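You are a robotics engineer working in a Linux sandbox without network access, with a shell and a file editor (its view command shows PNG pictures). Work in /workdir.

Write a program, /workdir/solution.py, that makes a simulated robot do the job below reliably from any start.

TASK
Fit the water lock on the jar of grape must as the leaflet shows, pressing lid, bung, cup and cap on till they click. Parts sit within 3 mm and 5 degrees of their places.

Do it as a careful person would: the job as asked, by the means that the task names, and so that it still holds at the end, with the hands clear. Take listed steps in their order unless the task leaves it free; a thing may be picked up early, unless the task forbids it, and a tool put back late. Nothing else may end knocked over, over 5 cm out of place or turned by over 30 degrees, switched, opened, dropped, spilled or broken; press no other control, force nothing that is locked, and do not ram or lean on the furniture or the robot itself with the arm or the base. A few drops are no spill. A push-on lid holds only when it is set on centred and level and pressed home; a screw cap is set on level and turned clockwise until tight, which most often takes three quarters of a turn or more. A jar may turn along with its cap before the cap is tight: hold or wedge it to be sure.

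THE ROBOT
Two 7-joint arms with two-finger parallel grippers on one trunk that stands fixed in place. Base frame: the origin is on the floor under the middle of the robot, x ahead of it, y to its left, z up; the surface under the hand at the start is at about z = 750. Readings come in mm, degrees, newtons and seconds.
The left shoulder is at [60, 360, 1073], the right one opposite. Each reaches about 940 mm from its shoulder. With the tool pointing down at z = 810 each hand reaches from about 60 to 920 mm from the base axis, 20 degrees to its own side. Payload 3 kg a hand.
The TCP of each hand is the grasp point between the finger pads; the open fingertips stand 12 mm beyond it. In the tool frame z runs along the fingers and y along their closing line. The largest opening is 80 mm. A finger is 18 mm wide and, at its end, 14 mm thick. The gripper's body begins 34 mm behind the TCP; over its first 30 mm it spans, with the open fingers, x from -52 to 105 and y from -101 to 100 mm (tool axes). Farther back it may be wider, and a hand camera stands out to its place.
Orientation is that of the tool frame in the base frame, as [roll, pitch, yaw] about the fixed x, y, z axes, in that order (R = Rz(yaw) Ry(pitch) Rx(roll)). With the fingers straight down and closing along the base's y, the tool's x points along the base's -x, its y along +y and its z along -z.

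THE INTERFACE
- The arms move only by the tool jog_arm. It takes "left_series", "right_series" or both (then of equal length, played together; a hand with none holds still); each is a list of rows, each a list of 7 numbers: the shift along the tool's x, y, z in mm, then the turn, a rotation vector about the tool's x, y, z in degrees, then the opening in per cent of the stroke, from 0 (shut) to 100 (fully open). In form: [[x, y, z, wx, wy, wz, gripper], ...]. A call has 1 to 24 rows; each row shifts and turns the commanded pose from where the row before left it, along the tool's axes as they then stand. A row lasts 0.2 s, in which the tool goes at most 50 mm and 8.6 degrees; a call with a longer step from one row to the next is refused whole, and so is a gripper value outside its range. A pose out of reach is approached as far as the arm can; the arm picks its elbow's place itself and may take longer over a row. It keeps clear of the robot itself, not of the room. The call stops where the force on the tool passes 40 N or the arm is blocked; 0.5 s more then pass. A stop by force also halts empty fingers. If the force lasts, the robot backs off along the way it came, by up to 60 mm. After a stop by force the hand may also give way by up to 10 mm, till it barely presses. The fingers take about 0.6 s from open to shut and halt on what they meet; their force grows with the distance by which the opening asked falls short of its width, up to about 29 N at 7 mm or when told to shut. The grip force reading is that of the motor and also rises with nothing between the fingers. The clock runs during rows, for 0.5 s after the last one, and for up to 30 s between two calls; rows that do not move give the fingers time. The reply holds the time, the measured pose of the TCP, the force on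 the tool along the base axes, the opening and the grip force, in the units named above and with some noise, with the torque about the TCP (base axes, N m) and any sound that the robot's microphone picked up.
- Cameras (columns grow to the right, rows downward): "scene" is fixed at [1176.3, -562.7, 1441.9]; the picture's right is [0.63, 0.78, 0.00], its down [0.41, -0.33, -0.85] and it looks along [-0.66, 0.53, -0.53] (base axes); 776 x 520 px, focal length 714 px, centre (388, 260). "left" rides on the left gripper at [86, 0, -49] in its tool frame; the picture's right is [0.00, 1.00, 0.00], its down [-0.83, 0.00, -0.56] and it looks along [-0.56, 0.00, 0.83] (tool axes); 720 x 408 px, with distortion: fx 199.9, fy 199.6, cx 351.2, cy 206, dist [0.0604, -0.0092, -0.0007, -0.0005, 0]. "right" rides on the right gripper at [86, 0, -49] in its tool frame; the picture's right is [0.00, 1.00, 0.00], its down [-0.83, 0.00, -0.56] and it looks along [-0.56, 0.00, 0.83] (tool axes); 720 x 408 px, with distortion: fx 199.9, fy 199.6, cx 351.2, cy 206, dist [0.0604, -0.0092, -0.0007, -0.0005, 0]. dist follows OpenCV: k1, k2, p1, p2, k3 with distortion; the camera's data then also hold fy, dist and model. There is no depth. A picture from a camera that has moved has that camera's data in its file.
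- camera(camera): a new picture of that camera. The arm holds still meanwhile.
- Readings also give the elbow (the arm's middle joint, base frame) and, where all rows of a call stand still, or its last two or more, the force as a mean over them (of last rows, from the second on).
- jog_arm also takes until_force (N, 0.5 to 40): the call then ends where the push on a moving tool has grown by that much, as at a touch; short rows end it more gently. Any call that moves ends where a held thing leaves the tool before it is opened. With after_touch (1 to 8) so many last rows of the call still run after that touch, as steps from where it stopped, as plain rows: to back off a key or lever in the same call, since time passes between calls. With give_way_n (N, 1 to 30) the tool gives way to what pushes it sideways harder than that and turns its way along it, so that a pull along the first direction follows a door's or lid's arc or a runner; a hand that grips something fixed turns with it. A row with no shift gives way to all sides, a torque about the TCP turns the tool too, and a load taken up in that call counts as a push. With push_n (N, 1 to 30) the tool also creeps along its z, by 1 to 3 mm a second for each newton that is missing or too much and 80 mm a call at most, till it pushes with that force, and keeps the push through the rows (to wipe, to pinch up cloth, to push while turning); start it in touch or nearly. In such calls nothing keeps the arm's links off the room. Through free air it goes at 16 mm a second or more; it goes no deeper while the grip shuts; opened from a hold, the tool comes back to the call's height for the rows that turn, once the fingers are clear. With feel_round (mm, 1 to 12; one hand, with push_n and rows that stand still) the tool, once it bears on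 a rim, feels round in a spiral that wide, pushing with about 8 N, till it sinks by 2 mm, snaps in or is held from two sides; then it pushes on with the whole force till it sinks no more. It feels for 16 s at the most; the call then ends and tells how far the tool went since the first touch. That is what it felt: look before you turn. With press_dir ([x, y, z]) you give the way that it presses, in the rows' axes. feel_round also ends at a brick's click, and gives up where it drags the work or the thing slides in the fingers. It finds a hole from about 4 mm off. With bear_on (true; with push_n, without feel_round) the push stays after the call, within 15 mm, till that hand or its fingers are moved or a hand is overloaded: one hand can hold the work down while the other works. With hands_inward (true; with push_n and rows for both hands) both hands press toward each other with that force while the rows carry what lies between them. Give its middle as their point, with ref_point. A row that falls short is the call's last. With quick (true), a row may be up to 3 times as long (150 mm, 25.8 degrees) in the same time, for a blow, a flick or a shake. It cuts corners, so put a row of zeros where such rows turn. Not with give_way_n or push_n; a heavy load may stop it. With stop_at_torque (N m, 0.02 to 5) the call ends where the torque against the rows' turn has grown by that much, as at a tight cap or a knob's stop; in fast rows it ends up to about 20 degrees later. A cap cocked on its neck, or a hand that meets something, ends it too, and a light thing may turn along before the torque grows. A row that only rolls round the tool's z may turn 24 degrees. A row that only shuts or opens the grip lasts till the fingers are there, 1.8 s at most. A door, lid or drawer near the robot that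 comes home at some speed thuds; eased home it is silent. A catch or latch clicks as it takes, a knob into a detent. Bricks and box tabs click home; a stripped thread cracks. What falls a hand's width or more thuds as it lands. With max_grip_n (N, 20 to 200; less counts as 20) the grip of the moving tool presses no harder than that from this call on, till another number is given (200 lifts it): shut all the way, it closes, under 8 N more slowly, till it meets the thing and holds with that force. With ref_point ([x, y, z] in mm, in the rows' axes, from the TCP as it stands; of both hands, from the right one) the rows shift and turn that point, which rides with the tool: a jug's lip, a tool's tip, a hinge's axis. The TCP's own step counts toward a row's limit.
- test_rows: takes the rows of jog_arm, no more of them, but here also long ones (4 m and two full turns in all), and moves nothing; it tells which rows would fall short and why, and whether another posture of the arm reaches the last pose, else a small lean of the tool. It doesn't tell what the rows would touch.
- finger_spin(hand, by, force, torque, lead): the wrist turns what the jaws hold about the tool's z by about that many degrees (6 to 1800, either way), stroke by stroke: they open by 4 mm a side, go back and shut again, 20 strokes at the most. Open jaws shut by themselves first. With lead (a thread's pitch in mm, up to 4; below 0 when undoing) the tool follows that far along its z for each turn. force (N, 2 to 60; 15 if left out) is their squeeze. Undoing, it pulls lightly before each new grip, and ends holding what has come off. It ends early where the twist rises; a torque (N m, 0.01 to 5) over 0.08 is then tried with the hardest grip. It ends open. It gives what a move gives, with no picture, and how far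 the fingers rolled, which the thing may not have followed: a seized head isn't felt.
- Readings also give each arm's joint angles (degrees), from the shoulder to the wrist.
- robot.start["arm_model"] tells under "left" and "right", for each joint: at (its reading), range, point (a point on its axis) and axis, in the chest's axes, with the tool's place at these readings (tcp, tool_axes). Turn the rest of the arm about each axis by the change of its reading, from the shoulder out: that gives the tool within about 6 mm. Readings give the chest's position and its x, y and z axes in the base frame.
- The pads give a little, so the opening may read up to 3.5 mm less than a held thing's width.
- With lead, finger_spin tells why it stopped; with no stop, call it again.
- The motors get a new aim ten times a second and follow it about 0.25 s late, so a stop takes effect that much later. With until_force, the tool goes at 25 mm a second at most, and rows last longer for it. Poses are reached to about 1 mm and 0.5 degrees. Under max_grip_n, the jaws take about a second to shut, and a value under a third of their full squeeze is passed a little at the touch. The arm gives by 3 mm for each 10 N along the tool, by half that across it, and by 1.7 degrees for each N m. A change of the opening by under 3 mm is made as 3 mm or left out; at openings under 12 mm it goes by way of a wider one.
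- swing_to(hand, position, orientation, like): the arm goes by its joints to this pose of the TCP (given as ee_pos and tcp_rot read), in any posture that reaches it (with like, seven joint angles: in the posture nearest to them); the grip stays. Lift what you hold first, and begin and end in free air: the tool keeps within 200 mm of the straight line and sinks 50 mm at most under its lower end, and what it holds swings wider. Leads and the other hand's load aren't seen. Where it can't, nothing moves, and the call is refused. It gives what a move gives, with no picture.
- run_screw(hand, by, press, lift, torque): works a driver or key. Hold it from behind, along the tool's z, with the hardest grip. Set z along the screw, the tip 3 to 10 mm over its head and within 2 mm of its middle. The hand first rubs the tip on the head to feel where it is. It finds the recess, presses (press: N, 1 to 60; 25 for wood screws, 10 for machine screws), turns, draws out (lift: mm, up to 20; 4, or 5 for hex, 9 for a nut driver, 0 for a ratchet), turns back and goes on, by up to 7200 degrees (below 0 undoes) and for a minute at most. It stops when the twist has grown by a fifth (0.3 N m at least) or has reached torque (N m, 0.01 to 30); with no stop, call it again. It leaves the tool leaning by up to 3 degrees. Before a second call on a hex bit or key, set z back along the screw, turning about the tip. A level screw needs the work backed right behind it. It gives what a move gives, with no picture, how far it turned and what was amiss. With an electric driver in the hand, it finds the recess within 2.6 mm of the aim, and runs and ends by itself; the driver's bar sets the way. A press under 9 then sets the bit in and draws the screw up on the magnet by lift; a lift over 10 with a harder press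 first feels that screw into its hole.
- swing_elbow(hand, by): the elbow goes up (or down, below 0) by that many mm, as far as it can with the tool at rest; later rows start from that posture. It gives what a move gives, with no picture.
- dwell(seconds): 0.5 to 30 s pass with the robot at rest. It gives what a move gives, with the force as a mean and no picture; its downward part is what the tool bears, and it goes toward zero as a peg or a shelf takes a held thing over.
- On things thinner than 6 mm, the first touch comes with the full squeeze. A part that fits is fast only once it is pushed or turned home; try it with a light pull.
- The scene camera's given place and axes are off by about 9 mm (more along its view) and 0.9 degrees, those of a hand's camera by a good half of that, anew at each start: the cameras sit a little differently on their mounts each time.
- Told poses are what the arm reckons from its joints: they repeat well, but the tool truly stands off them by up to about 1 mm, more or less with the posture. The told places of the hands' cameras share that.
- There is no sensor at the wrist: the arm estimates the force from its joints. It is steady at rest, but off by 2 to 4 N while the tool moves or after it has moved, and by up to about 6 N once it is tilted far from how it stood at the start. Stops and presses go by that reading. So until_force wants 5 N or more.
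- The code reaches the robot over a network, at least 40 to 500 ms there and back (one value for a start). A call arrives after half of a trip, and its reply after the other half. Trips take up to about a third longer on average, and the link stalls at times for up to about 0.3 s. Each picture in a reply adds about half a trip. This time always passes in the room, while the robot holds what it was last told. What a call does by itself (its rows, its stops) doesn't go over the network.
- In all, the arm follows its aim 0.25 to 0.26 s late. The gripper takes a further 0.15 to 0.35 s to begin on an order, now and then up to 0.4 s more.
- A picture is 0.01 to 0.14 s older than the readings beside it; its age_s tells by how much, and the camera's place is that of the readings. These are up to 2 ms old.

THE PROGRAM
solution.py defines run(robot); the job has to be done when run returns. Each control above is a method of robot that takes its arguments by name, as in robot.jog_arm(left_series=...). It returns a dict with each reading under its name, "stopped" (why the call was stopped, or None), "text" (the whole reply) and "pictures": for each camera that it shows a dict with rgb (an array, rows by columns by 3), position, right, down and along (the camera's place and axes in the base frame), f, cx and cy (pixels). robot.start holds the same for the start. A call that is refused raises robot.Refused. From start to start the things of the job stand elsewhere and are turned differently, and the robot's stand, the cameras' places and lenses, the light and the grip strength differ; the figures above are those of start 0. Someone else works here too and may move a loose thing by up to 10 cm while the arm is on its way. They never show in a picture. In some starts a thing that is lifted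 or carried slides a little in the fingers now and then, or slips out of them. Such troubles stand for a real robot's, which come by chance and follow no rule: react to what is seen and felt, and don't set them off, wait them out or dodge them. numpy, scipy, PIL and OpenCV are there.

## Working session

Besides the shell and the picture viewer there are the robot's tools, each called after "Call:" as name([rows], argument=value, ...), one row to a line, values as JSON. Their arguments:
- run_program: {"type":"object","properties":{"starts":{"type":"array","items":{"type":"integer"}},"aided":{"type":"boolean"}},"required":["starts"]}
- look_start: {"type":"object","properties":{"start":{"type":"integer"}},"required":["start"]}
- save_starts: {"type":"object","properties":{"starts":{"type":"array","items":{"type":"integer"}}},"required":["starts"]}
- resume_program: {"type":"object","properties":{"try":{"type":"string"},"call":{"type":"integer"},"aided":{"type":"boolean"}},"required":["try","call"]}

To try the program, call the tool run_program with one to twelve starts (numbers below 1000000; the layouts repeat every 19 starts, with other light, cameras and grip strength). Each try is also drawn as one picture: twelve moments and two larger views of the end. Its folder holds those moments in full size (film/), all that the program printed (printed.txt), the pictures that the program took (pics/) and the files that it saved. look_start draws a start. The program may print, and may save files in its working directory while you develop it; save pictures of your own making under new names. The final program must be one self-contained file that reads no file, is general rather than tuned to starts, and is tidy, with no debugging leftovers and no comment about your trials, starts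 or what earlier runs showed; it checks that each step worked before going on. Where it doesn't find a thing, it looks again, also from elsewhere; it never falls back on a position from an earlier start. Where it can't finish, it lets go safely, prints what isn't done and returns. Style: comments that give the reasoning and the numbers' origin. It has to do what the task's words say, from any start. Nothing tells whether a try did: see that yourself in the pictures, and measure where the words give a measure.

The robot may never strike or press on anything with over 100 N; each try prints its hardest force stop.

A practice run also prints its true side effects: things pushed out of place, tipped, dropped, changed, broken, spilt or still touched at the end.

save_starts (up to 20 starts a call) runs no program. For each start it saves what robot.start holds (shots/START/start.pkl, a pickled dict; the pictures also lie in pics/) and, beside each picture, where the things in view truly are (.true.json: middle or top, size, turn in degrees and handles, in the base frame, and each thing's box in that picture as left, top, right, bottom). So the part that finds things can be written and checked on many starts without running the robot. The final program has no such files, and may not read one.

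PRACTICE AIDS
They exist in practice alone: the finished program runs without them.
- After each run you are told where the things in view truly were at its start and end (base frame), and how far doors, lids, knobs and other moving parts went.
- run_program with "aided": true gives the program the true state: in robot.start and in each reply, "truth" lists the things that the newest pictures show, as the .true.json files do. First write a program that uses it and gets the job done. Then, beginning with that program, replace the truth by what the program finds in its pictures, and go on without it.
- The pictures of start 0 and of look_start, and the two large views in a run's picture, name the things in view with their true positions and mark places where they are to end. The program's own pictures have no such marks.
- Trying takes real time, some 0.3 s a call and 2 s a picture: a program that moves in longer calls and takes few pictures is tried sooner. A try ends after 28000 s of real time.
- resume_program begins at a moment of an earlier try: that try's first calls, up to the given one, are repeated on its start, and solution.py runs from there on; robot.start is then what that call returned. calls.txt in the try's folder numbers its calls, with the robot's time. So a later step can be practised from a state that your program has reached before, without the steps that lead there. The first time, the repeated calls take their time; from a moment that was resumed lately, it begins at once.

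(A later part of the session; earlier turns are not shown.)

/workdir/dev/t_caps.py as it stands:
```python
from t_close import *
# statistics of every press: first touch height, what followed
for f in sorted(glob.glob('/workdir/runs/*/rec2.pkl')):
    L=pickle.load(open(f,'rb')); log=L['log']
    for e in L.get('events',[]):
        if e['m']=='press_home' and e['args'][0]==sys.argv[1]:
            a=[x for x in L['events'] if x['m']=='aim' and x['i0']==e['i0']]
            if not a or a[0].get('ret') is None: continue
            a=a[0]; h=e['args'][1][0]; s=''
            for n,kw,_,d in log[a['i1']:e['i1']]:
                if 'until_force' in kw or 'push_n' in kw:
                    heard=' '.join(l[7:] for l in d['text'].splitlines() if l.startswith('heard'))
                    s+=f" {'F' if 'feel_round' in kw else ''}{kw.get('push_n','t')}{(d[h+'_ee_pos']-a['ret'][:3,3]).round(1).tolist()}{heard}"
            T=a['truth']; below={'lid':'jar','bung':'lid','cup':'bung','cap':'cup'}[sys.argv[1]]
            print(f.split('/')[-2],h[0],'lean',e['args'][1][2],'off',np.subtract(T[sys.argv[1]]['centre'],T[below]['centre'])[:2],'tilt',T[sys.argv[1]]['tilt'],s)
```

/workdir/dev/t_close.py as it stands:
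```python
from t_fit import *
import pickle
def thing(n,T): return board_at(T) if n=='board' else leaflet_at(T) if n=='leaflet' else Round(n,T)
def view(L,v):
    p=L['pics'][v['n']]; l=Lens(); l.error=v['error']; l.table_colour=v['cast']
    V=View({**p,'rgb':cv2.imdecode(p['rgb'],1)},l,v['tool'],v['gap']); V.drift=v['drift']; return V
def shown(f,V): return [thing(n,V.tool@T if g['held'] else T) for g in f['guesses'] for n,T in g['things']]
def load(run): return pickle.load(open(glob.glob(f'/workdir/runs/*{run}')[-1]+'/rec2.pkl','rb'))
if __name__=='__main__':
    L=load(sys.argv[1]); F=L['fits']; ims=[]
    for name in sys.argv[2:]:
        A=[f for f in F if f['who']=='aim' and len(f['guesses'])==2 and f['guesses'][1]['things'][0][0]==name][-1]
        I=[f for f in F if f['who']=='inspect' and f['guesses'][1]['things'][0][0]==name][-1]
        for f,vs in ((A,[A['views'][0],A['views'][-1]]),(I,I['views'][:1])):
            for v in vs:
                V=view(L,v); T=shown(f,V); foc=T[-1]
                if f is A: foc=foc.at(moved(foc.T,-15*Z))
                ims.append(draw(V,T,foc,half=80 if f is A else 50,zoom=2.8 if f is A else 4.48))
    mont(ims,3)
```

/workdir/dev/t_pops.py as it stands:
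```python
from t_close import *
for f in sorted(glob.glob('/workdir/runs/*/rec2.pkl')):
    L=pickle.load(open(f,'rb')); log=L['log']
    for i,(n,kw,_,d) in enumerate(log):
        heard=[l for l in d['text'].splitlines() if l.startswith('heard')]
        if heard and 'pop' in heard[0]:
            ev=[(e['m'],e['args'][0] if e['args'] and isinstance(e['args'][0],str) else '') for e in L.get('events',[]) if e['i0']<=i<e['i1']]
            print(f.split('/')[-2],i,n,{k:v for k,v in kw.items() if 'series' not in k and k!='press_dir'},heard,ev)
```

Call:
run_program(starts=[238,244,213,257,258,259,260,262,263,264,265,266], aided=true)

```text
start 238: the program ran to its end; ended at 476 s after 335 calls; force stops 0; side effects: none; picture: runs/036_start238/film.png
truly, at the start (base frame, mm): water lock bell middle [715.0, 168.0, 761.0], turned 177.0 degrees; collared lid middle [559.0, -276.0, 772.0], turned 141.0 degrees; rubber bung middle [663.0, -145.0, 771.0], turned 161.0 degrees; water lock cup middle [567.0, 162.0, 773.0], turned 125.0 degrees; vented cap middle [630.0, 95.0, 765.0], turned 90.0 degrees; jar of grape must middle [570.0, -75.0, 840.0], turned 90.0 degrees; wine board middle [590.0, -75.0, 768.0], turned 90.0 degrees; water lock leaflet middle [306.0, -342.0, 883.0], turned 90.0 degrees
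truly, at the end (base frame, mm): water lock bell middle [571.0, -75.0, 979.0], turned -126.0 degrees; collared lid middle [571.0, -75.0, 928.0], turned 140.0 degrees; rubber bung middle [571.0, -75.0, 941.0], turned 66.0 degrees; water lock cup middle [571.0, -75.0, 969.0], turned 58.0 degrees; vented cap middle [571.0, -75.0, 1006.0], turned 160.0 degrees; water lock leaflet middle [306.0, -342.0, 883.0], turned 90.0 degrees
The lid is fitted.
The bung is fitted.
The cup is fitted.
The bell is fitted.
The cap is fitted.
The water lock is fitted.

start 244: the program ran to its end; ended at 617 s after 398 calls; force stops 0; side effects: none; picture: runs/036_start244/film.png
truly, at the start (base frame, mm): water lock bell middle [744.0, 84.0, 761.0], turned 104.0 degrees; collared lid middle [587.0, -333.0, 772.0], turned 3.0 degrees; rubber bung middle [661.0, -234.0, 771.0], turned -134.0 degrees; water lock cup middle [530.0, 114.0, 773.0], turned 125.0 degrees; vented cap middle [643.0, 89.0, 764.0], turned -48.0 degrees; jar of grape must middle [570.0, -125.0, 840.0], turned 90.0 degrees; water lock leaflet middle [335.0, -456.0, 883.0], turned 89.0 degrees; wine board middle [590.0, -125.0, 768.0], turned 90.0 degrees
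truly, at the end (base frame, mm): water lock bell middle [570.0, -124.0, 979.0], turned -105.0 degrees; collared lid middle [571.0, -125.0, 928.0], turned 16.0 degrees; rubber bung middle [571.0, -125.0, 941.0], turned 180.0 degrees; water lock cup middle [571.0, -125.0, 969.0], turned 45.0 degrees; vented cap middle [571.0, -125.0, 1006.0], turned -169.0 degrees; water lock leaflet middle [335.0, -456.0, 883.0], turned 89.0 degrees
Moving the bell to a better place.
The lid is fitted.
The bung is fitted.
The cup is fitted.
The bell is fitted.
The cap is fitted.
The water lock is fitted.

start 213: the program ran to its end; ended at 558 s after 383 calls; force stops 0; side effects: none; picture: runs/036_start213/film.png
truly, at the start (base frame, mm): water lock bell middle [798.0, -201.0, 761.0], turned -90.0 degrees; collared lid middle [585.0, -270.0, 772.0], turned 90.0 degrees; rubber bung middle [716.0, -184.0, 771.0], turned -29.0 degrees; water lock cup middle [607.0, 31.0, 779.0], turned 154.0 degrees; vented cap middle [768.0, -66.0, 765.0], turned 26.0 degrees; water lock leaflet middle [365.0, -387.0, 883.0], turned 87.0 degrees; jar of grape must middle [620.0, -125.0, 840.0], turned 90.0 degrees; wine board middle [640.0, -125.0, 768.0], turned 90.0 degrees
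truly, at the end (base frame, mm): water lock bell middle [621.0, -125.0, 979.0], turned -74.0 degrees; collared lid middle [620.0, -125.0, 928.0], turned 75.0 degrees; rubber bung middle [620.0, -125.0, 941.0], turned -146.0 degrees; water lock cup middle [620.0, -125.0, 969.0], turned -41.0 degrees; vented cap middle [620.0, -125.0, 1006.0], turned -8.0 degrees; water lock leaflet middle [365.0, -387.0, 883.0], turned 87.0 degrees
Moving the bell to a better place.
The lid is fitted.
The bung is fitted.
The cup is fitted.
The bell is fitted.
The cap is fitted.
The water lock is fitted.

start 257: the program ran to its end; ended at 392 s after 326 calls; force stops 0; side effects: none; picture: runs/036_start257/film.png
truly, at the start (base frame, mm): water lock bell middle [715.0, 169.0, 761.0], turned 177.0 degrees; collared lid middle [559.0, -276.0, 772.0], turned 141.0 degrees; rubber bung middle [663.0, -145.0, 771.0], turned 161.0 degrees; water lock cup middle [567.0, 162.0, 773.0], turned 125.0 degrees; vented cap middle [630.0, 95.0, 765.0], turned 90.0 degrees; jar of grape must middle [570.0, -75.0, 840.0], turned 90.0 degrees; water lock leaflet middle [306.0, -342.0, 883.0], turned 90.0 degrees; wine board middle [590.0, -75.0, 768.0], turned 90.0 degrees
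truly, at the end (base frame, mm): water lock bell middle [571.0, -76.0, 979.0], turned -122.0 degrees; collared lid middle [571.0, -76.0, 928.0], turned 97.0 degrees; rubber bung middle [571.0, -76.0, 941.0], turned 59.0 degrees; water lock cup middle [571.0, -76.0, 969.0], turned 57.0 degrees; vented cap middle [571.0, -76.0, 1006.0], turned 59.0 degrees; water lock leaflet middle [306.0, -342.0, 883.0], turned 90.0 degrees
The lid is fitted.
The bung is fitted.
The cup is fitted.
The bell is fitted.
The cap is fitted.
The water lock is fitted.

start 258: the program ran to its end; ended at 458 s after 354 calls; force stops 0; side effects: none; picture: runs/036_start258/film.png
truly, at the start (base frame, mm): water lock bell middle [735.0, 68.0, 778.0], turned -177.0 degrees; collared lid middle [731.0, 158.0, 772.0], turned 177.0 degrees; rubber bung middle [648.0, 56.0, 771.0], turned -78.0 degrees; water lock cup middle [774.0, -190.0, 779.0], turned 45.0 degrees; vented cap middle [647.0, -116.0, 765.0], turned 12.0 degrees
truly, at the end (base frame, mm): water lock bell middle [780.0, -27.0, 979.0], turned -135.0 degrees; collared lid middle [780.0, -25.0, 928.0], turned 163.0 degrees; rubber bung middle [780.0, -25.0, 941.0], turned -74.0 degrees; water lock cup middle [780.0, -25.0, 969.0], turned 82.0 degrees; vented cap middle [781.0, -25.0, 1007.0], turned 72.0 degrees
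Moving the cup to a better place.
Trouble: the cup is not where it was seen.
The lid is fitted.
The bung is fitted.
The cup is fitted.
The bell is fitted.
The cap is fitted.
The water lock is fitted.

start 259: the program ran to its end; ended at 463 s after 344 calls; force stops 0; side effects: none; picture: runs/036_start259/film.png
truly, at the start (base frame, mm): water lock bell middle [708.0, -60.0, 778.0], turned 66.0 degrees; collared lid middle [553.0, -209.0, 772.0], turned 78.0 degrees; rubber bung middle [689.0, -135.0, 771.0], turned -53.0 degrees; water lock cup middle [486.0, 114.0, 779.0], turned -178.0 degrees; vented cap middle [707.0, 114.0, 765.0], turned 63.0 degrees; water lock leaflet middle [328.0, -274.0, 883.0], turned 87.0 degrees; jar of grape must middle [570.0, -25.0, 840.0], turned 90.0 degrees; wine board middle [590.0, -25.0, 768.0], turned 90.0 degrees
truly, at the end (base frame, mm): water lock bell middle [571.0, -24.0, 979.0], turned 100.0 degrees; collared lid middle [571.0, -25.0, 928.0], turned 107.0 degrees; rubber bung middle [571.0, -25.0, 941.0], turned 164.0 degrees; water lock cup middle [571.0, -25.0, 969.0], turned 101.0 degrees; vented cap middle [571.0, -25.0, 1006.0], turned -49.0 degrees; water lock leaflet middle [328.0, -274.0, 883.0], turned 87.0 degrees
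The lid is fitted.
The bung is fitted.
The cup is fitted.
Trouble: the jar was not where it had been seen.
The bell is fitted.
The cap is fitted.
The water lock is fitted.

start 260: the program ran to its end; ended at 499 s after 340 calls; force stops 0; side effects: none; picture: runs/036_start260/film.png
truly, at the start (base frame, mm): water lock bell middle [531.0, 54.0, 778.0], turned 102.0 degrees; collared lid middle [704.0, 184.0, 772.0], turned -116.0 degrees; rubber bung middle [514.0, -47.0, 765.0], turned 107.0 degrees; water lock cup middle [765.0, -158.0, 779.0], turned -151.0 degrees; vented cap middle [639.0, -152.0, 765.0], turned -89.0 degrees; water lock leaflet middle [921.0, 223.0, 883.0], turned -94.0 degrees; jar of grape must middle [680.0, -25.0, 840.0], turned -90.0 degrees; wine board middle [660.0, -25.0, 768.0], turned -90.0 degrees
truly, at the end (base frame, mm): water lock bell middle [681.0, -25.0, 979.0], turned 13.0 degrees; collared lid middle [680.0, -25.0, 928.0], turned -148.0 degrees; rubber bung middle [680.0, -25.0, 941.0], turned -76.0 degrees; water lock cup middle [680.0, -25.0, 969.0], turned -50.0 degrees; vented cap middle [680.0, -25.0, 1007.0], turned -78.0 degrees
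The lid is fitted.
The bung is fitted.
The cup is fitted.
The bell is fitted.
The cap is fitted.
The water lock is fitted.

start 262: the program ran to its end; ended at 406 s after 336 calls; force stops 0; side effects: none; picture: runs/036_start262/film.png
truly, at the start (base frame, mm): water lock bell middle [689.0, 88.0, 778.0], turned 29.0 degrees; collared lid middle [583.0, -221.0, 772.0], turned 151.0 degrees; rubber bung middle [719.0, -210.0, 771.0], turned 5.0 degrees; water lock cup middle [606.0, 291.0, 771.0], turned -113.0 degrees; vented cap middle [659.0, 151.0, 765.0], turned 71.0 degrees; water lock leaflet middle [382.0, -298.0, 883.0], turned 94.0 degrees; jar of grape must middle [620.0, -25.0, 840.0], turned 90.0 degrees; wine board middle [640.0, -25.0, 768.0], turned 90.0 degrees
truly, at the end (base frame, mm): water lock bell middle [621.0, -26.0, 979.0], turned 79.0 degrees; collared lid middle [620.0, -25.0, 928.0], turned -119.0 degrees; rubber bung middle [620.0, -25.0, 941.0], turned 0.0 degrees; water lock cup middle [620.0, -25.0, 969.0], turned -37.0 degrees; vented cap middle [620.0, -25.0, 1006.0], turned 27.0 degrees; water lock leaflet middle [382.0, -298.0, 883.0], turned 94.0 degrees
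The lid is fitted.
The bung is fitted.
The cup is fitted.
The bell is fitted.
The cap is fitted.
The water lock is fitted.

start 263: the program ran to its end; ended at 722 s after 464 calls; force stops 0; side effects: none; picture: runs/036_start263/film.png
truly, at the start (base frame, mm): water lock bell middle [744.0, 84.0, 761.0], turned 104.0 degrees; collared lid middle [587.0, -333.0, 772.0], turned 3.0 degrees; rubber bung middle [661.0, -234.0, 771.0], turned -134.0 degrees; water lock cup middle [530.0, 114.0, 773.0], turned 125.0 degrees; vented cap middle [643.0, 89.0, 764.0], turned -48.0 degrees; jar of grape must middle [570.0, -125.0, 840.0], turned 90.0 degrees; water lock leaflet middle [335.0, -456.0, 883.0], turned 89.0 degrees; wine board middle [590.0, -125.0, 768.0], turned 90.0 degrees
truly, at the end (base frame, mm): water lock bell middle [570.0, -126.0, 979.0], turned 64.0 degrees; collared lid middle [570.0, -125.0, 928.0], turned -57.0 degrees; rubber bung middle [570.0, -125.0, 941.0], turned 105.0 degrees; water lock cup middle [570.0, -125.0, 969.0], turned 44.0 degrees; vented cap middle [570.0, -125.0, 1006.0], turned 177.0 degrees; water lock leaflet middle [335.0, -456.0, 883.0], turned 89.0 degrees
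Moving the bell to a better place.
The lid is fitted.
The bung is fitted.
The cup is fitted.
Trouble: a swing stopped (right hand): the held thing left the tool; the commanded pose is now the measured one.
The bell is fitted.
The cap is fitted.
The water lock is fitted.

start 264: the program ran to its end; ended at 507 s after 380 calls; force stops 0; side effects: none; picture: runs/036_start264/film.png
truly, at the start (base frame, mm): water lock bell middle [595.0, -3.0, 778.0], turned -110.0 degrees; collared lid middle [693.0, 148.0, 772.0], turned 161.0 degrees; rubber bung middle [504.0, 143.0, 765.0], turned -80.0 degrees; water lock cup middle [779.0, -198.0, 779.0], turned 34.0 degrees; vented cap middle [520.0, -145.0, 763.0], turned 86.0 degrees; jar of grape must middle [680.0, -25.0, 840.0], turned -90.0 degrees
truly, at the end (base frame, mm): water lock bell middle [680.0, -24.0, 979.0], turned -66.0 degrees; collared lid middle [681.0, -25.0, 928.0], turned 101.0 degrees; rubber bung middle [681.0, -25.0, 941.0], turned -106.0 degrees; water lock cup middle [681.0, -25.0, 969.0], turned -108.0 degrees; vented cap middle [681.0, -25.0, 1006.0], turned 136.0 degrees
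The lid is fitted.
The bung is fitted.
The cup is fitted.
The bell is fitted.
Trouble: the cap is not where it was seen.
The cap is fitted.
The water lock is fitted.

start 265: the program did not end by itself; ended at 259 s after 202 calls; force stops 0; side effects: none; picture: runs/036_start265/film.png
truly, at the start (base frame, mm): water lock bell middle [645.0, -193.0, 778.0], turned 72.0 degrees; collared lid middle [702.0, 176.0, 772.0], turned -178.0 degrees; rubber bung middle [553.0, 179.0, 771.0], turned -180.0 degrees; water lock cup middle [848.0, -205.0, 771.0], turned 121.0 degrees; vented cap middle [540.0, 118.0, 765.0], turned -162.0 degrees; jar of grape must middle [680.0, -25.0, 840.0], turned -90.0 degrees; wine board middle [660.0, -25.0, 768.0], turned -90.0 degrees
truly, at the end (base frame, mm): water lock bell middle [645.0, -193.0, 778.0], turned 72.0 degrees; collared lid middle [680.0, -25.0, 928.0], turned 62.0 degrees; rubber bung middle [680.0, -25.0, 941.0], turned -105.0 degrees; water lock cup middle [583.0, -320.0, 771.0], turned -135.0 degrees; vented cap middle [540.0, 118.0, 765.0], turned -162.0 degrees; jar of grape must middle [680.0, -25.0, 840.0], turned -90.0 degrees; wine board middle [660.0, -25.0, 768.0], turned -90.0 degrees; water lock leaflet middle [926.0, 251.0, 883.0], turned -85.0 degrees
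Moving the cup to a better place.
The lid is fitted.
The bung is fitted.

start 266: the program ran to its end; ended at 535 s after 400 calls; force stops 0; side effects: none; picture: runs/036_start266/film.png
truly, at the start (base frame, mm): water lock bell middle [674.0, -134.0, 778.0], turned -10.0 degrees; collared lid middle [574.0, -192.0, 771.0], turned -3.0 degrees; rubber bung middle [609.0, -74.0, 771.0], turned -29.0 degrees; water lock cup middle [483.0, 224.0, 779.0], turned 99.0 degrees; vented cap middle [678.0, 237.0, 765.0], turned -122.0 degrees; water lock leaflet middle [327.0, -226.0, 883.0], turned 95.0 degrees; jar of grape must middle [570.0, 25.0, 840.0], turned 90.0 degrees; wine board middle [590.0, 25.0, 768.0], turned 90.0 degrees
truly, at the end (base frame, mm): water lock bell middle [570.0, 24.0, 979.0], turned -25.0 degrees; collared lid middle [570.0, 25.0, 928.0], turned 148.0 degrees; rubber bung middle [570.0, 25.0, 941.0], turned -74.0 degrees; water lock cup middle [570.0, 25.0, 969.0], turned -2.0 degrees; vented cap middle [570.0, 25.0, 1006.0], turned 123.0 degrees
Moving the cup to a better place.
The lid is fitted.
The bung is fitted.
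The cup is fitted.
The bell is fitted.
The cap is fitted.
The water lock is fitted.
```

```bash
cd /workdir; ls -la runs/036_start265 runs/036_start265/pics | tail -30; tail -12 runs/036_start265/calls.txt; cat runs/036_start265/printed.txt; ls -la --time-style=full-iso runs/036_start26[3-6]/calls.txt runs/036_start2[1-5]*/calls.txt
```

```text
-rw-r--r-- 1 agent agent    275 Jan  1  1970 131_left.json
-rw-r--r-- 1 agent agent 348277 Jan  1  1970 131_left.png
-rw-r--r-- 1 agent agent    276 Jan  1  1970 139_left.json
-rw-r--r-- 1 agent agent 367018 Jan  1  1970 139_left.png
-rw-r--r-- 1 agent agent    277 Jan  1  1970 144_left.json
-rw-r--r-- 1 agent agent 360176 Jan  1  1970 144_left.png
-rw-r--r-- 1 agent agent    280 Jan  1  1970 148_left.json
-rw-r--r-- 1 agent agent 361461 Jan  1  1970 148_left.png
-rw-r--r-- 1 agent agent    275 Jan  1  1970 164_left.json
-rw-r--r-- 1 agent agent 377125 Jan  1  1970 164_left.png
-rw-r--r-- 1 agent agent    275 Jan  1  1970 168_left.json
-rw-r--r-- 1 agent agent 394820 Jan  1  1970 168_left.png
-rw-r--r-- 1 agent agent    274 Jan  1  1970 177_right.json
-rw-r--r-- 1 agent agent 392248 Jan  1  1970 177_right.png
-rw-r--r-- 1 agent agent    275 Jan  1  1970 180_right.json
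-rw-r--r-- 1 agent agent 381360 Jan  1  1970 180_right.png
-rw-r--r-- 1 agent agent    274 Jan  1  1970 186_right.json
-rw-r--r-- 1 agent agent 378762 Jan  1  1970 186_right.png
-rw-r--r-- 1 agent agent    275 Jan  1  1970 193_right.json
-rw-r--r-- 1 agent agent 389365 Jan  1  1970 193_right.png
-rw-r--r-- 1 agent agent    280 Jan  1  1970 199_right.json
-rw-r--r-- 1 agent agent 417880 Jan  1  1970 199_right.png
-rw-r--r-- 1 agent agent    281 Jan  1  1970 207_right.json
-rw-r--r-- 1 agent agent 417315 Jan  1  1970 207_right.png
-rw-r--r-- 1 agent agent    279 Jan  1  1970 214_right.json
-rw-r--r-- 1 agent agent 414261 Jan  1  1970 214_right.png
-rw-r--r-- 1 agent agent    275 Jan  1  1970 229_right.json
-rw-r--r-- 1 agent agent 412427 Jan  1  1970 229_right.png
-rw-r--r-- 1 agent agent    276 Jan  1  1970 233_right.json
-rw-r--r-- 1 agent agent 418016 Jan  1  1970 233_right.png
191 246.4 s jog_arm
192 247.2 s jog_arm
193 248.7 s jog_arm
194 251.0 s swing_to
195 253.2 s swing_to
196 254.3 s jog_arm
197 255.1 s jog_arm
198 255.1 s camera
199 257.8 s swing_to
200 258.5 s jog_arm
201 259.3 s jog_arm
202 259.3 s camera
Moving the cup to a better place.
The lid is fitted.
The bung is fitted.
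-rw-r--r-- 1 agent agent 7495 1970-01-01 00:00:00.000000000 +0000 runs/036_start213/calls.txt
-rw-r--r-- 1 agent agent 6534 1970-01-01 00:00:00.000000000 +0000 runs/036_start238/calls.txt
-rw-r--r-- 1 agent agent 7814 1970-01-01 00:00:00.000000000 +0000 runs/036_start244/calls.txt
-rw-r--r-- 1 agent agent 6339 1970-01-01 00:00:00.000000000 +0000 runs/036_start257/calls.txt
-rw-r--r-- 1 agent agent 6924 1970-01-01 00:00:00.000000000 +0000 runs/036_start258/calls.txt
-rw-r--r-- 1 agent agent 6711 1970-01-01 00:00:00.000000000 +0000 runs/036_start259/calls.txt
-rw-r--r-- 1 agent agent 9140 1970-01-01 00:00:00.000000000 +0000 runs/036_start263/calls.txt
-rw-r--r-- 1 agent agent 7440 1970-01-01 00:00:00.000000000 +0000 runs/036_start264/calls.txt
-rw-r--r-- 1 agent agent 3869 1970-01-01 00:00:00.000000000 +0000 runs/036_start265/calls.txt
-rw-r--r-- 1 agent agent 7829 1970-01-01 00:00:00.000000000 +0000 runs/036_start266/calls.txt
```

```bash
cd /workdir/dev; cat rec.py; python t_pops.py | tail -4 | cut -c1-200; python t_caps.py cap | grep ^036 | cut -c1-200
```

```text
"""dev only: records what a run saw"""
import pickle, cv2, numpy as np
class Rec:
    def __init__(s, robot): s._r=robot; s.start=robot.start; s.Refused=robot.Refused; s.log=[]; s.tag=''
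    def __getattr__(s, name):
        f=getattr(s._r,name)
        def call(**kw):
            r=f(**kw); d=dict(r)
            d['pictures']={c:{**p,'rgb':cv2.imencode('.png',p['rgb'])[1]} for c,p in r.get('pictures',{}).items()}
            s.log.append((name,kw,s.tag,d)); return r
        return call
    def save(s,name='rec.pkl'): pickle.dump(dict(start=dict(s.start),log=s.log),open(name,'wb'))
def load(run):
    """-> start, list of (camera, picture, readings, tag, truth)"""
    L=pickle.load(open(run+'/rec.pkl','rb')); now=L['start']; out=[]
    for name,kw,tag,d in L['log']:
        if 'left_ee_pos' in d: now=d
        for c,p in d['pictures'].items():
            out.append((c,{**p,'rgb':cv2.imdecode(p['rgb'],1)},now,tag,d.get('truth')))
    return L['start'],out

SHORT={'water lock bell':'bell','collared lid':'lid','rubber bung':'bung','water lock cup':'cup','vented cap':'cap','jar of grape must':'jar','wine board':'board','water lock leaflet':'leaflet'}
class Light(Rec):
    """records readings and numbers the pictures (the run's pics/ folder has them)"""
    def __init__(s,robot):
        Rec.__init__(s,robot); s.truth={}; s.pics=[]; s.see(robot.start)
    def see(s,d):
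        for t in d.get('truth') or []: s.truth[SHORT.get(t['name'],t['name'])]=t
    def __getattr__(s,name):
        f=getattr(s._r,name)
        def call(**kw):
            r=f(**kw); s.see(r); d=dict(r); d['pictures']={}
            for c,p in r.get('pictures',{}).items():
                p['n']=len(s.pics); s.pics.append({**p,'rgb':cv2.imencode('.png',p['rgb'])[1],'call':len(s.log),'cam':c})
            s.log.append((name,kw,s.tag,d)); return r
        return call
SCENE=False
def instrument(G):
    import sys
    fit,init,run0=G['fit'],G['View'].__init__,G['run']; out=[]; R=[]
    def spy(guesses,views,others=(),*a,**k):
        before=[[(t.name,t.T) for t in g.things] for g in guesses]
        fit(guesses,views,others,*a,**k); who=sys._getframe(1).f_code.co_name
        if who=='track': who=sys._getframe(2).f_code.co_name+'/'+str(len(a and a[0]))
        if who=='tried': who='measure_held'
        if who=='find_near' or (who=='measure_held' and len(k['reaches'])>3): return
        out.append(dict(who=who,i=len(R[0].log),truth=dict(R[0].truth),others=[(t.name,t.T) for t in others],
            guesses=[dict(held=g.held,before=b,things=[(t.name,t.T) for t in g.things],agreement=g.agreement,seen=g.seen) for g,b in zip(guesses,before)],
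            views=[dict(n=v.n,error=v.lens.error.copy(),drift=v.drift.copy(),cast=v.lens.table_colour,tool=v.tool,gap=v.gap) for v in views]))
    def keep(self,picture,*a,**k): init(self,picture,*a,**k); self.n=picture.get('n')
    G['View'].__init__=keep; G['fit']=spy
    J=G['Job']; ev=[]
    def wrap(m):
        f=getattr(J,m)
        def g(self,*a,**k):
            e=dict(m=m,i0=len(R[0].log),args=[x if isinstance(x,(str,int,float)) else (x.hand,round(float(x.cost),1),int(x.lean)) if hasattr(x,'lean') else getattr(x,'name',None) for x in a]); ev.append(e)
            try:
                r=f(self,*a,**k); e['ret']=r if isinstance(r,np.ndarray) else None
                if SCENE and m in('measure_held','take_stock'): e['scene']=R[0].camera(camera='scene')['pictures']['scene']['n']; e['view']=getattr(r,'n',None)
                return r
            except G['Trouble'] as t: e['trouble']=str(t); raise
            finally: e.update(i1=len(R[0].log),truth=dict(R[0].truth),things={n:t.T for n,t in self.things.items()},load={h:(l.name,l.T,self.driver.tool(h),self.taken.T) for h,l in self.driver.load.items() if l},clicks=self.driver.clicks)
        setattr(J,m,g)
    for m in ('take_stock','take','measure_held','aim','press_home','drop_in','inspect','nudge','press_from_above','put_down','back_off','hand_over','find_jar_again'): wrap(m)
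    def run(robot):
        R.append(Light(robot))
        try: run0(R[0])
        finally: pickle.dump(dict(start=dict(robot.start),log=R[0].log,pics=R[0].pics,fits=out,events=ev),open('rec2.pkl','wb'))
    return run
018_start106 359 jog_arm {'push_n': 16} ['heard: snap, pop'] [('press_home', 'cap')]
018_start110 448 jog_arm {'push_n': 16} ['heard: snap, pop'] [('press_home', 'cap')]
031_start238 298 jog_arm {'push_n': 16} ['heard: snap, pop'] [('press_home', 'cap')]
031_start244 407 jog_arm {'push_n': 12} ['heard: snap, pop'] [('press_home', 'cap')]
036_start213 l lean 0 off [2. 1.] tilt 1  t[-1.0, -0.8, 10.2] 7[-0.6, -0.8, 5.2]
036_start238 l lean 0 off [ 0. -1.] tilt 1  t[0.1, -0.3, 9.1] 7[-0.2, -0.4, 1.3]
036_start244 l lean 0 off [0. 1.] tilt 1  t[0.2, -0.5, 1.3]
036_start257 l lean 0 off [-1.  0.] tilt 1  t[0.4, 0.2, 1.1]
036_start258 r lean 0 off [1. 0.] tilt 0  t[-0.1, 0.4, 1.6]
036_start259 l lean 0 off [ 1. -1.] tilt 0  t[0.1, -0.3, 11.4] 7[-0.4, 0.2, 10.5] F8[-1.9, 0.5, 2.2]
036_start260 r lean 0 off [ 0. -1.] tilt 1  t[0.4, 0.6, 1.5]
036_start262 l lean 0 off [0. 0.] tilt 1  t[-0.2, -0.2, 1.5]
036_start263 l lean 0 off [0. 0.] tilt 1  t[0.3, -0.1, 1.6]
036_start264 r lean 0 off [0. 0.] tilt 1  t[0.3, -0.3, 1.4]
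036_start266 l lean 0 off [ 1. -1.] tilt 1  t[-0.4, 0.3, 1.9]
```

View /workdir/runs/036_start265/film.png

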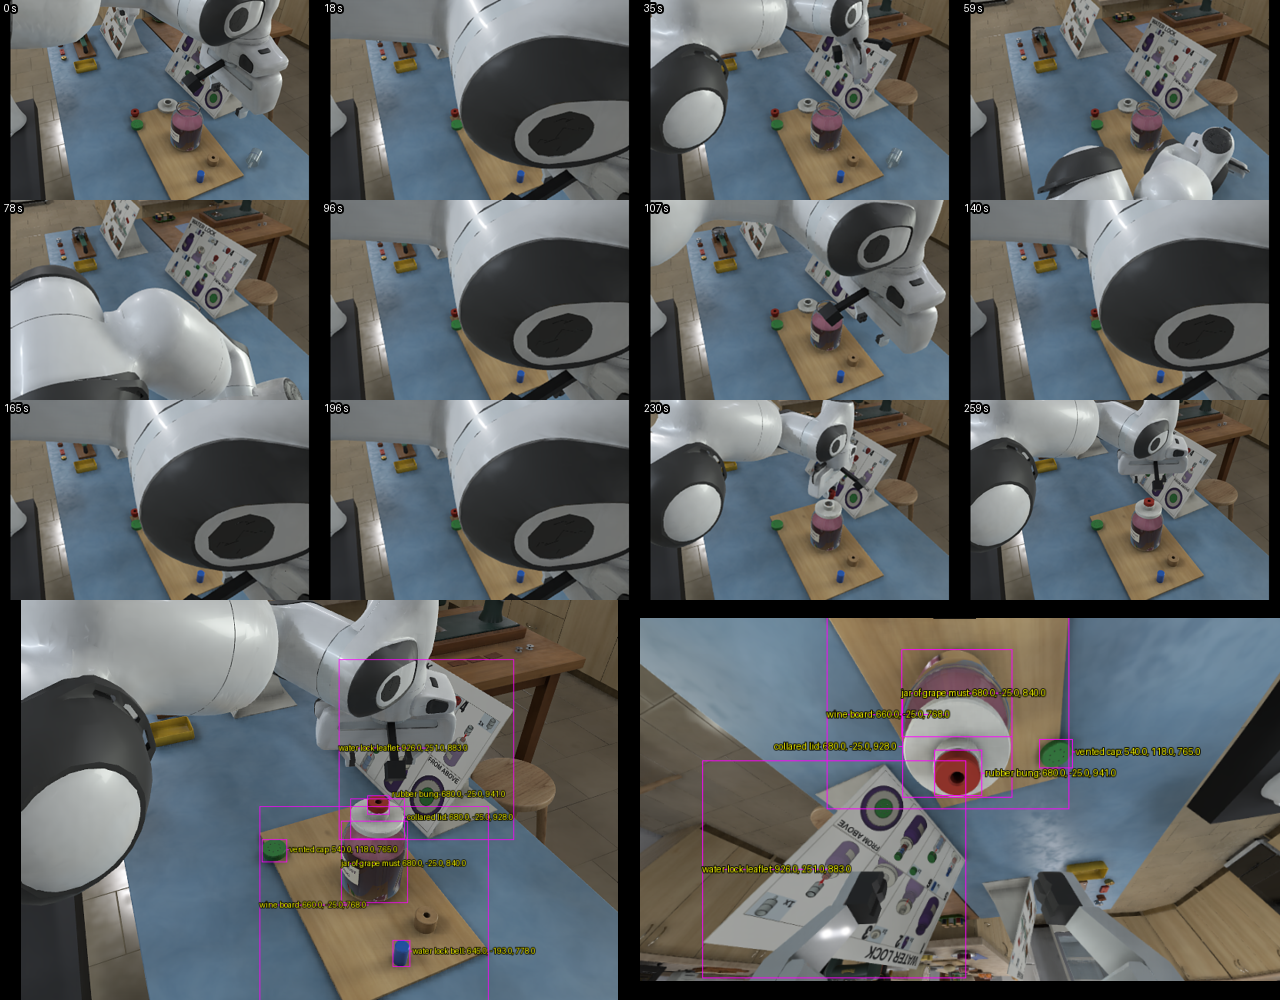

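```bash
cd /workdir; ls runs/036_start265; free -m; nproc; cat /sys/fs/cgroup/memory.max /sys/fs/cgroup/memory.peak /sys/fs/cgroup/memory.events 2>&1; dmesg 2>&1 | tail -5; ulimit -a | grep -i -E "mem|cpu|size"; df -h /workdir /tmp | cat; du -sh runs
```

```text
calls.txt
film
film.png
pics
printed.txt
solution.py
               total        used        free      shared  buff/cache   available
Mem:            3984         363        1336          13        2520        3621
Swap:              0           0           0
2
cat: /sys/fs/cgroup/memory.max: No such file or directory
cat: /sys/fs/cgroup/memory.peak: No such file or directory
cat: /sys/fs/cgroup/memory.events: No such file or directory
bash: line 201: dmesg: command not found
core file size              (blocks, -c) 0
data seg size               (kbytes, -d) unlimited
file size                   (blocks, -f) unlimited
max locked memory           (kbytes, -l) 8192
max memory size             (kbytes, -m) unlimited
pipe size                (512 bytes, -p) 8
stack size                  (kbytes, -s) 8192
cpu time                   (seconds, -t) unlimited
virtual memory              (kbytes, -v) unlimited
Filesystem      Size  Used Avail Use% Mounted on
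/dev/vda        252G  7.5G   74G  10% /
/dev/vda        252G  7.5G   74G  10% /
6.1G	runs
```

```bash
cd /workdir/dev; cat p7.py; sed -n 60,128p p3.py; cat t_job.py | head -60
```

```text
# ------------------------------------------------------------------------------ choosing grasps

APPROACH = 55.0              # the hand comes straight down, and goes straight up, this far
STAND_OFF = 120.0            # the same for a hand that comes at the other hand

# Grips are tool poses in the part's frame; lean is the tool's tilt against the part's axis.
Grips = namedtuple("Grips", "poses leans costs")
Hold = namedtuple("Hold", "cost hand grip lean tool opening above")


def some(grips, which):
    return Grips(*(values[which] for values in grips))


def cheapest_per(groups, costs):
    """Index of the least finite cost in each group; groups has a row of keys for each cost."""
    order = np.argsort(costs)[:np.isfinite(costs).sum()]
    return order[np.unique(groups[order], axis=0, return_index=True)[1]]


def want(room, least, enough):
    """A cost of 1 at the least room that will do, 0 with enough, and no way with less."""
    return np.where(room < least, np.inf, ramp(room, enough, least) ** 2)


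def all_grips(name):
    """Every way to close the jaws across a part's band, short of the roll round its axis."""
    radius, low, high, least, wanted = BAND[name]
    lean, across, up = (a.ravel() for a in np.meshgrid(
        np.arange(-170, 181, 10), np.arange(-9, 10, 3), np.arange(low - 9, high + 10, 1.5)))
    poses = pose(tool_down(0, lean)[:, :3, :3], np.outer(across, X) + np.outer(up, Z))
    line = apply(inv(poses), np.outer(np.arange(low + 0.25, high, 0.5), Z))
    # The pads are 18 x 21 mm; their outer 2 mm are left for errors.
    on_pad = (np.abs(line[..., 0]) < FINGER_HALF - 2) & (np.abs(line[..., 2] - 2) < 9)
    off_middle = np.sum(on_pad * np.abs(line[..., 0]), 1) / on_pad.sum(1).clip(1)
    grips = Grips(poses, lean, want(on_pad.sum(1) / 2, least, wanted) + off_middle / 8)
    grips = some(grips, np.isfinite(grips.costs))
    aloft = shift(2000 * Z)                      # well clear of the table
    room = Driver.hand_room("left", aloft @ grips.poses, [Round(name, aloft)], 2 * radius + 8)
    return some(grips._replace(costs=grips.costs + want(room, 1.5, 3)), room >= 1.5)


def seating_grips(name, seat, stack):
    """The grips with which the hand stays clear of the stack when the part is on its seat."""
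    grips = all_grips(name)
    grips = some(grips, (grips.leans >= -40) & (grips.leans <= 80))
    room = np.minimum(*(Driver.hand_room("left", seat.T @ grips.poses, stack, 2 * BAND[name][0] + more)
                        for more in (0, 12)))
    # Straight grips press best, and with a lean under 0 the part hides its seat from the camera.
    costs = grips.costs + want(room, 1.5, 3) + (grips.leans / np.where(grips.leans < 0, 25, 50)) ** 2
    if name == "bell":
        # The more room there is, the less far it will drop; past a lean of 50 degrees the camera
        # is too low to see the stack well.
        costs += ramp(room, 12, 0) + (grips.leans - 50).clip(0) / 10
    return some(grips._replace(costs=costs), np.isfinite(costs))


def holds(driver, hand, part, grips, things):
    """For each lean, the best of these grips with which a hand can take or leave the part."""
    width = 2 * BAND[part.name][0]
    rolls = np.arange(0, 360, 15)
    which, roll = (a.ravel() for a in np.meshgrid(np.arange(len(grips.poses)), rolls))
    tools = part.T @ turn(Z, roll) @ grips.poses[which]
    floors = [thing for thing in things if thing.name == "board"]
    others = [thing for thing in things if thing.name != "board"]

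    # First only the fingertips' corners against the ground, as that is quick.
    corners = np.array([(x, s * (width / 2 + y), FINGER_TIP) for x in (-FINGER_HALF, FINGER_HALF)
                        for s in (-1, 1) for y in (0, 20)])
    costs = grips.costs[which] + want(clearance(apply(tools, corners), 0, floors), 1.8, 3.5)
    costs[tools[:, 2, 2] > -0.1] = np.inf
    groups = np.column_stack([grips.leans[which], roll, grips.poses[which, 2, 3] // 7])
    keep = cheapest_per(groups, costs)
    which, tools, groups, costs = which[keep], tools[keep], groups[keep], costs[keep]

    # The open jaws share the room there is between the part and its neighbours.
    way = [moved(tools, up * Z) for up in (0, 15, 35, APPROACH)]
    body = hand_balls(hand)
    body_room = np.min([clearance(apply(T, body[:, :3]), body[:, 3], things) for T in way], 0)
    costs += 2 * want(body_room, 1, 12)
    openings, margins, room = width + np.array([7, 12, 18, 26]), [], np.inf
    for opening in (width + 2, *openings):
        balls = finger_balls(opening)
        centres = np.hstack([apply(T, balls[:, :3]) for T in way[:2]])
        radii = np.tile(balls[:, 3], 2)
        on_ground = clearance(centres, radii, floors) < 0.5
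        room = np.minimum(room, np.where(on_ground, -1, clearance(centres + 100 * Z, radii, [
            thing.at(moved(thing.T, 100 * Z)) for thing in others])))
        margins.append(np.minimum(room, (opening - width) / 2))
    margins = np.array(margins[1:])
    costs += 2 * want(margins.max(0), 1.0, 8)
    keep = cheapest_per(groups[:, :2], costs)
    if not len(keep):
        return []

    q, effort = driver.postures(hand, tools[keep], things)
    above, worst = driver.follow(hand, q, [T[keep] for T in way[2:]], things)
    costs = costs[keep] + np.maximum(effort, worst)
    return [Hold(costs[i], hand, which[keep[i]], groups[keep[i], 0], tools[keep[i]],
                 openings[margins[:, keep[i]].argmax()], above[i])
            for i in cheapest_per(groups[keep, :1], costs)]


def carries(driver, takes, grips, goal, things):
    """(cost, take, leave) for those holds on a part with which it can be left at the goal."""
    found = []
    for hand in HANDS:
        own = {take.lean: take for take in takes if take.hand == hand}
        if own:
            used = some(grips, [take.grip for take in own.values()])
            found += [(own[leave.lean].cost + leave.cost, own[leave.lean], leave) for leave in
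                      holds(driver, hand, goal, used._replace(costs=0 * used.costs), things)]
    return sorted(found, key=lambda carry: carry[0])


def meeting(driver, giver, grip, things):
    """Postures for passing a part over, the hands facing each other: the giver's, the taker's at
    its stand-off, and the taker's grip rolled a quarter turn from the giver's."""
    taker, held = other(giver), driver.load[giver]
    ways = list(itertools.product((450, 600), (950, 1100), (-30, 0, 30), range(0, 360, 45), (-90, 90)))
    tools = np.array([shift([x, 0, z]) @ turn(Z, yaw) @ turn(X, 90 * SIDE[taker]) @ turn(Z, roll)
                      for x, z, yaw, roll, _ in ways])
    grips = turn(Z, [way[-1] for way in ways]) @ grip
    offers = tools @ inv(grips) @ inv(held.T)
    offer, giving = driver.postures(giver, offers, things)
    q, taking = driver.postures(taker, tools, things)
    ready, coming = driver.follow(taker, q, [tools @ shift(-STAND_OFF * Z)], things)
    _, going = driver.follow(giver, offer, [offers @ shift(-STAND_OFF * Z)], things)
    room = np.min([driver.hand_room(hand, T @ shift(-back * Z), things, driver.OPEN)
                   for hand, T in ((giver, offers), (taker, tools)) for back in (0, STAND_OFF)], 0)
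    cost = np.maximum(giving, going) + np.maximum(taking, coming) + want(room, 15, 40)
    cost += tools[:, 2, 3] / 200                 # low is better, in case the part falls
    if not np.isfinite(cost.min()):
        raise Trouble("the hands have no place to meet")
    return offer[cost.argmin()], ready[cost.argmin()], grips[cost.argmin()]
        return T @ self.tool, np.stack(points, 1), np.stack(axes, 1)

    def jacobian(self, q):
        """Tool poses and Jacobians; 300 mm count as much as one radian."""
        T, points, axes = self.forward(q)
        sweep = np.cross(axes, T[:, None, :3, 3] - points) / 300
        return T, np.concatenate([sweep, axes], 2).transpose(0, 2, 1)

    def solve(self, goals, q, steps=12, centre=0.0):
        """Joint angles for the goals by least joint motion from q, as the arm itself goes;
        centre also draws the joints away from their ends.  Gives them and which goals are met."""
        q = np.array(np.broadcast_to(q, (len(goals), 7)), float)
        middle, half = (self.low + self.high) / 2, (self.high - self.low) / 2
        for step in range(steps + 1):
            T, J = self.jacobian(q)
            twist = Rotation.from_matrix(goals[:, :3, :3] @ T[:, :3, :3].transpose(0, 2, 1))
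            error = np.hstack([(goals - T)[:, :3, 3] / 300, twist.as_rotvec()])
            if step == steps:
                return q, np.linalg.norm(error, axis=1) < 0.002
            pull = -centre * (step < steps - 5) * ((q - middle) / half) ** 5
            rest = error[..., None] - J @ pull[..., None]
            Jt = J.transpose(0, 2, 1)
            dq = pull + (Jt @ np.linalg.solve(J @ Jt + 1e-3 * np.eye(6), rest))[..., 0]
            dq *= np.minimum(1, 0.4 / np.abs(dq).max(1).clip(1e-9))[:, None]
            q = np.clip(q + np.degrees(dq), self.low + 4, self.high - 4)

    def seeds(self, goals, swivel):
        """Elbow-up postures that point at the goals, with the last joint turned to suit."""
        wrist = goals[:, :3, 3] - 200 * goals[:, :3, 2] - self.shoulder
        bearing = -SIDE[self.hand] * np.degrees(np.arctan2(wrist[:, 1], wrist[:, 0]))
        q = np.tile([0, 15.0, swivel, 100, 0, 65, 0], (len(goals), 1))
        q[:, 0] = bearing - swivel
        T, _, axes = self.forward(q)
        have, want, axis = T[:, :3, 1], goals[:, :3, 1], axes[:, 6]
        roll = np.degrees(np.arctan2(np.sum(np.cross(have, want) * axis, 1), np.sum(have * want, 1)))
        middle = (self.low[6] + self.high[6]) / 2
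        q[:, 6] = (roll - middle + 180) % 360 - 180 + middle
        return np.clip(q, self.low + 4, self.high - 4)

    def strain(self, q):
        """A cost that is 0 for an easy posture and grows near joint ends and singular postures."""
        room = np.minimum(q - self.low, self.high - q).min(1)
        weakest = np.linalg.svd(self.jacobian(q)[1], compute_uv=False)[:, -1]
        return 3 * np.clip(1 - room / 25, 0, 1) ** 2 + 8 * np.clip(1 - weakest / 0.3, 0, 1) ** 2

    def balls(self, q):
        """Tool poses, and balls that cover the links from the wrist to the shoulder."""
        T, points, axes = self.forward(q)
        shoulder, elbow, wrist = points[:, 0], points[:, 3], points[:, 4]
        fore = axes[:, 4] * np.sign(np.sum(axes[:, 4] * (wrist - elbow), 1))[:, None]
        # The forearm bulges 130 mm to the inner side at the wrist, along the wrist's hinge.
        inner = axes[:, 5] * -SIDE[self.hand] * np.sign(self.axes[5, 1])
        balls = [(wrist + inner * side - fore * back, radius) for side, back, radius in (
            (0, 0, 62), (45, 0, 58), (80, 0, 56), (80, 50, 54), (65, 100, 54), (45, 150, 58),
            (15, 200, 66), (0, 260, 66), (0, 320, 68), (0, 384, 72))]
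        balls += [((wrist + T[:, :3, 3] - 207 * T[:, :3, 2]) / 2, 58)]
        balls += [(elbow + axes[:, 3] * side, 70) for side in (-50, 50)]
        balls += [(shoulder + u * (points[:, 2] - shoulder), 85) for u in (0, 0.33, 0.67, 1)]
        return T, np.stack([c for c, _ in balls], 1), np.array([r for _, r in balls], float)


def clearance(centres, radii, things):
    """Least distance of each batch of balls from the table and the things."""
    distance = centres[..., 2] - TABLE
    for thing in things:
        distance = np.minimum(distance, thing.distance(centres))
    return (distance - radii).min(-1)


from t_close import *
exec(source(7,8))
class R: pass
def job_at(run,k,m='take_stock'):
    """Job as after the k-th event m"""
    L=load(run); r=R(); r.start=L['start']; J=Job(r); e=[e for e in L['events'] if e['m']==m][k]
    J.things={n:thing(n,T) for n,T in e['things'].items()}
    J.home=[n for n in ORDER if n in J.things and J.offset(J.things[n])[0]<0.1]
    f=[f for f in L['fits'] if f['who'].startswith(('find_a','fit_fix')) and f['i']<=e['i1']][-1]
    J.views=[view(L,v) for v in f['views']]; J.driver.now=[d for _,_,_,d in L['log'][:e['i1']] if 'left_ee_pos' in d][-1]
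    return L,J,e
if __name__=='__main__':
    L,J,e=job_at(sys.argv[1],int(sys.argv[2])); name=J.next; part=J.things[name]
    print(J.home,part.middle.round(1),part.axis.round(2),e['truth'][name])
    print('direct',[(round(c,1),t.hand,t.lean) for c,t,l in J.direct_carries(part)])
    grips=all_grips(name); takes=[h for hand in HANDS for h in holds(J.driver,hand,part,grips,J.around(name))]
    print('takes',[(round(h.cost,1),h.hand[0],int(h.lean)) for h in takes])
    for place in itertools.islice(J.free_places(part,flat_ways(name)),14):
        mv=carries(J.driver,takes,grips,place,J.around(name)); th=J.direct_carries(place)
        print(place.middle.round(),place.axis.round(1),[round(m[0],1) for m in mv[:1]],[round(m[0],1) for m in th[:1]])
```

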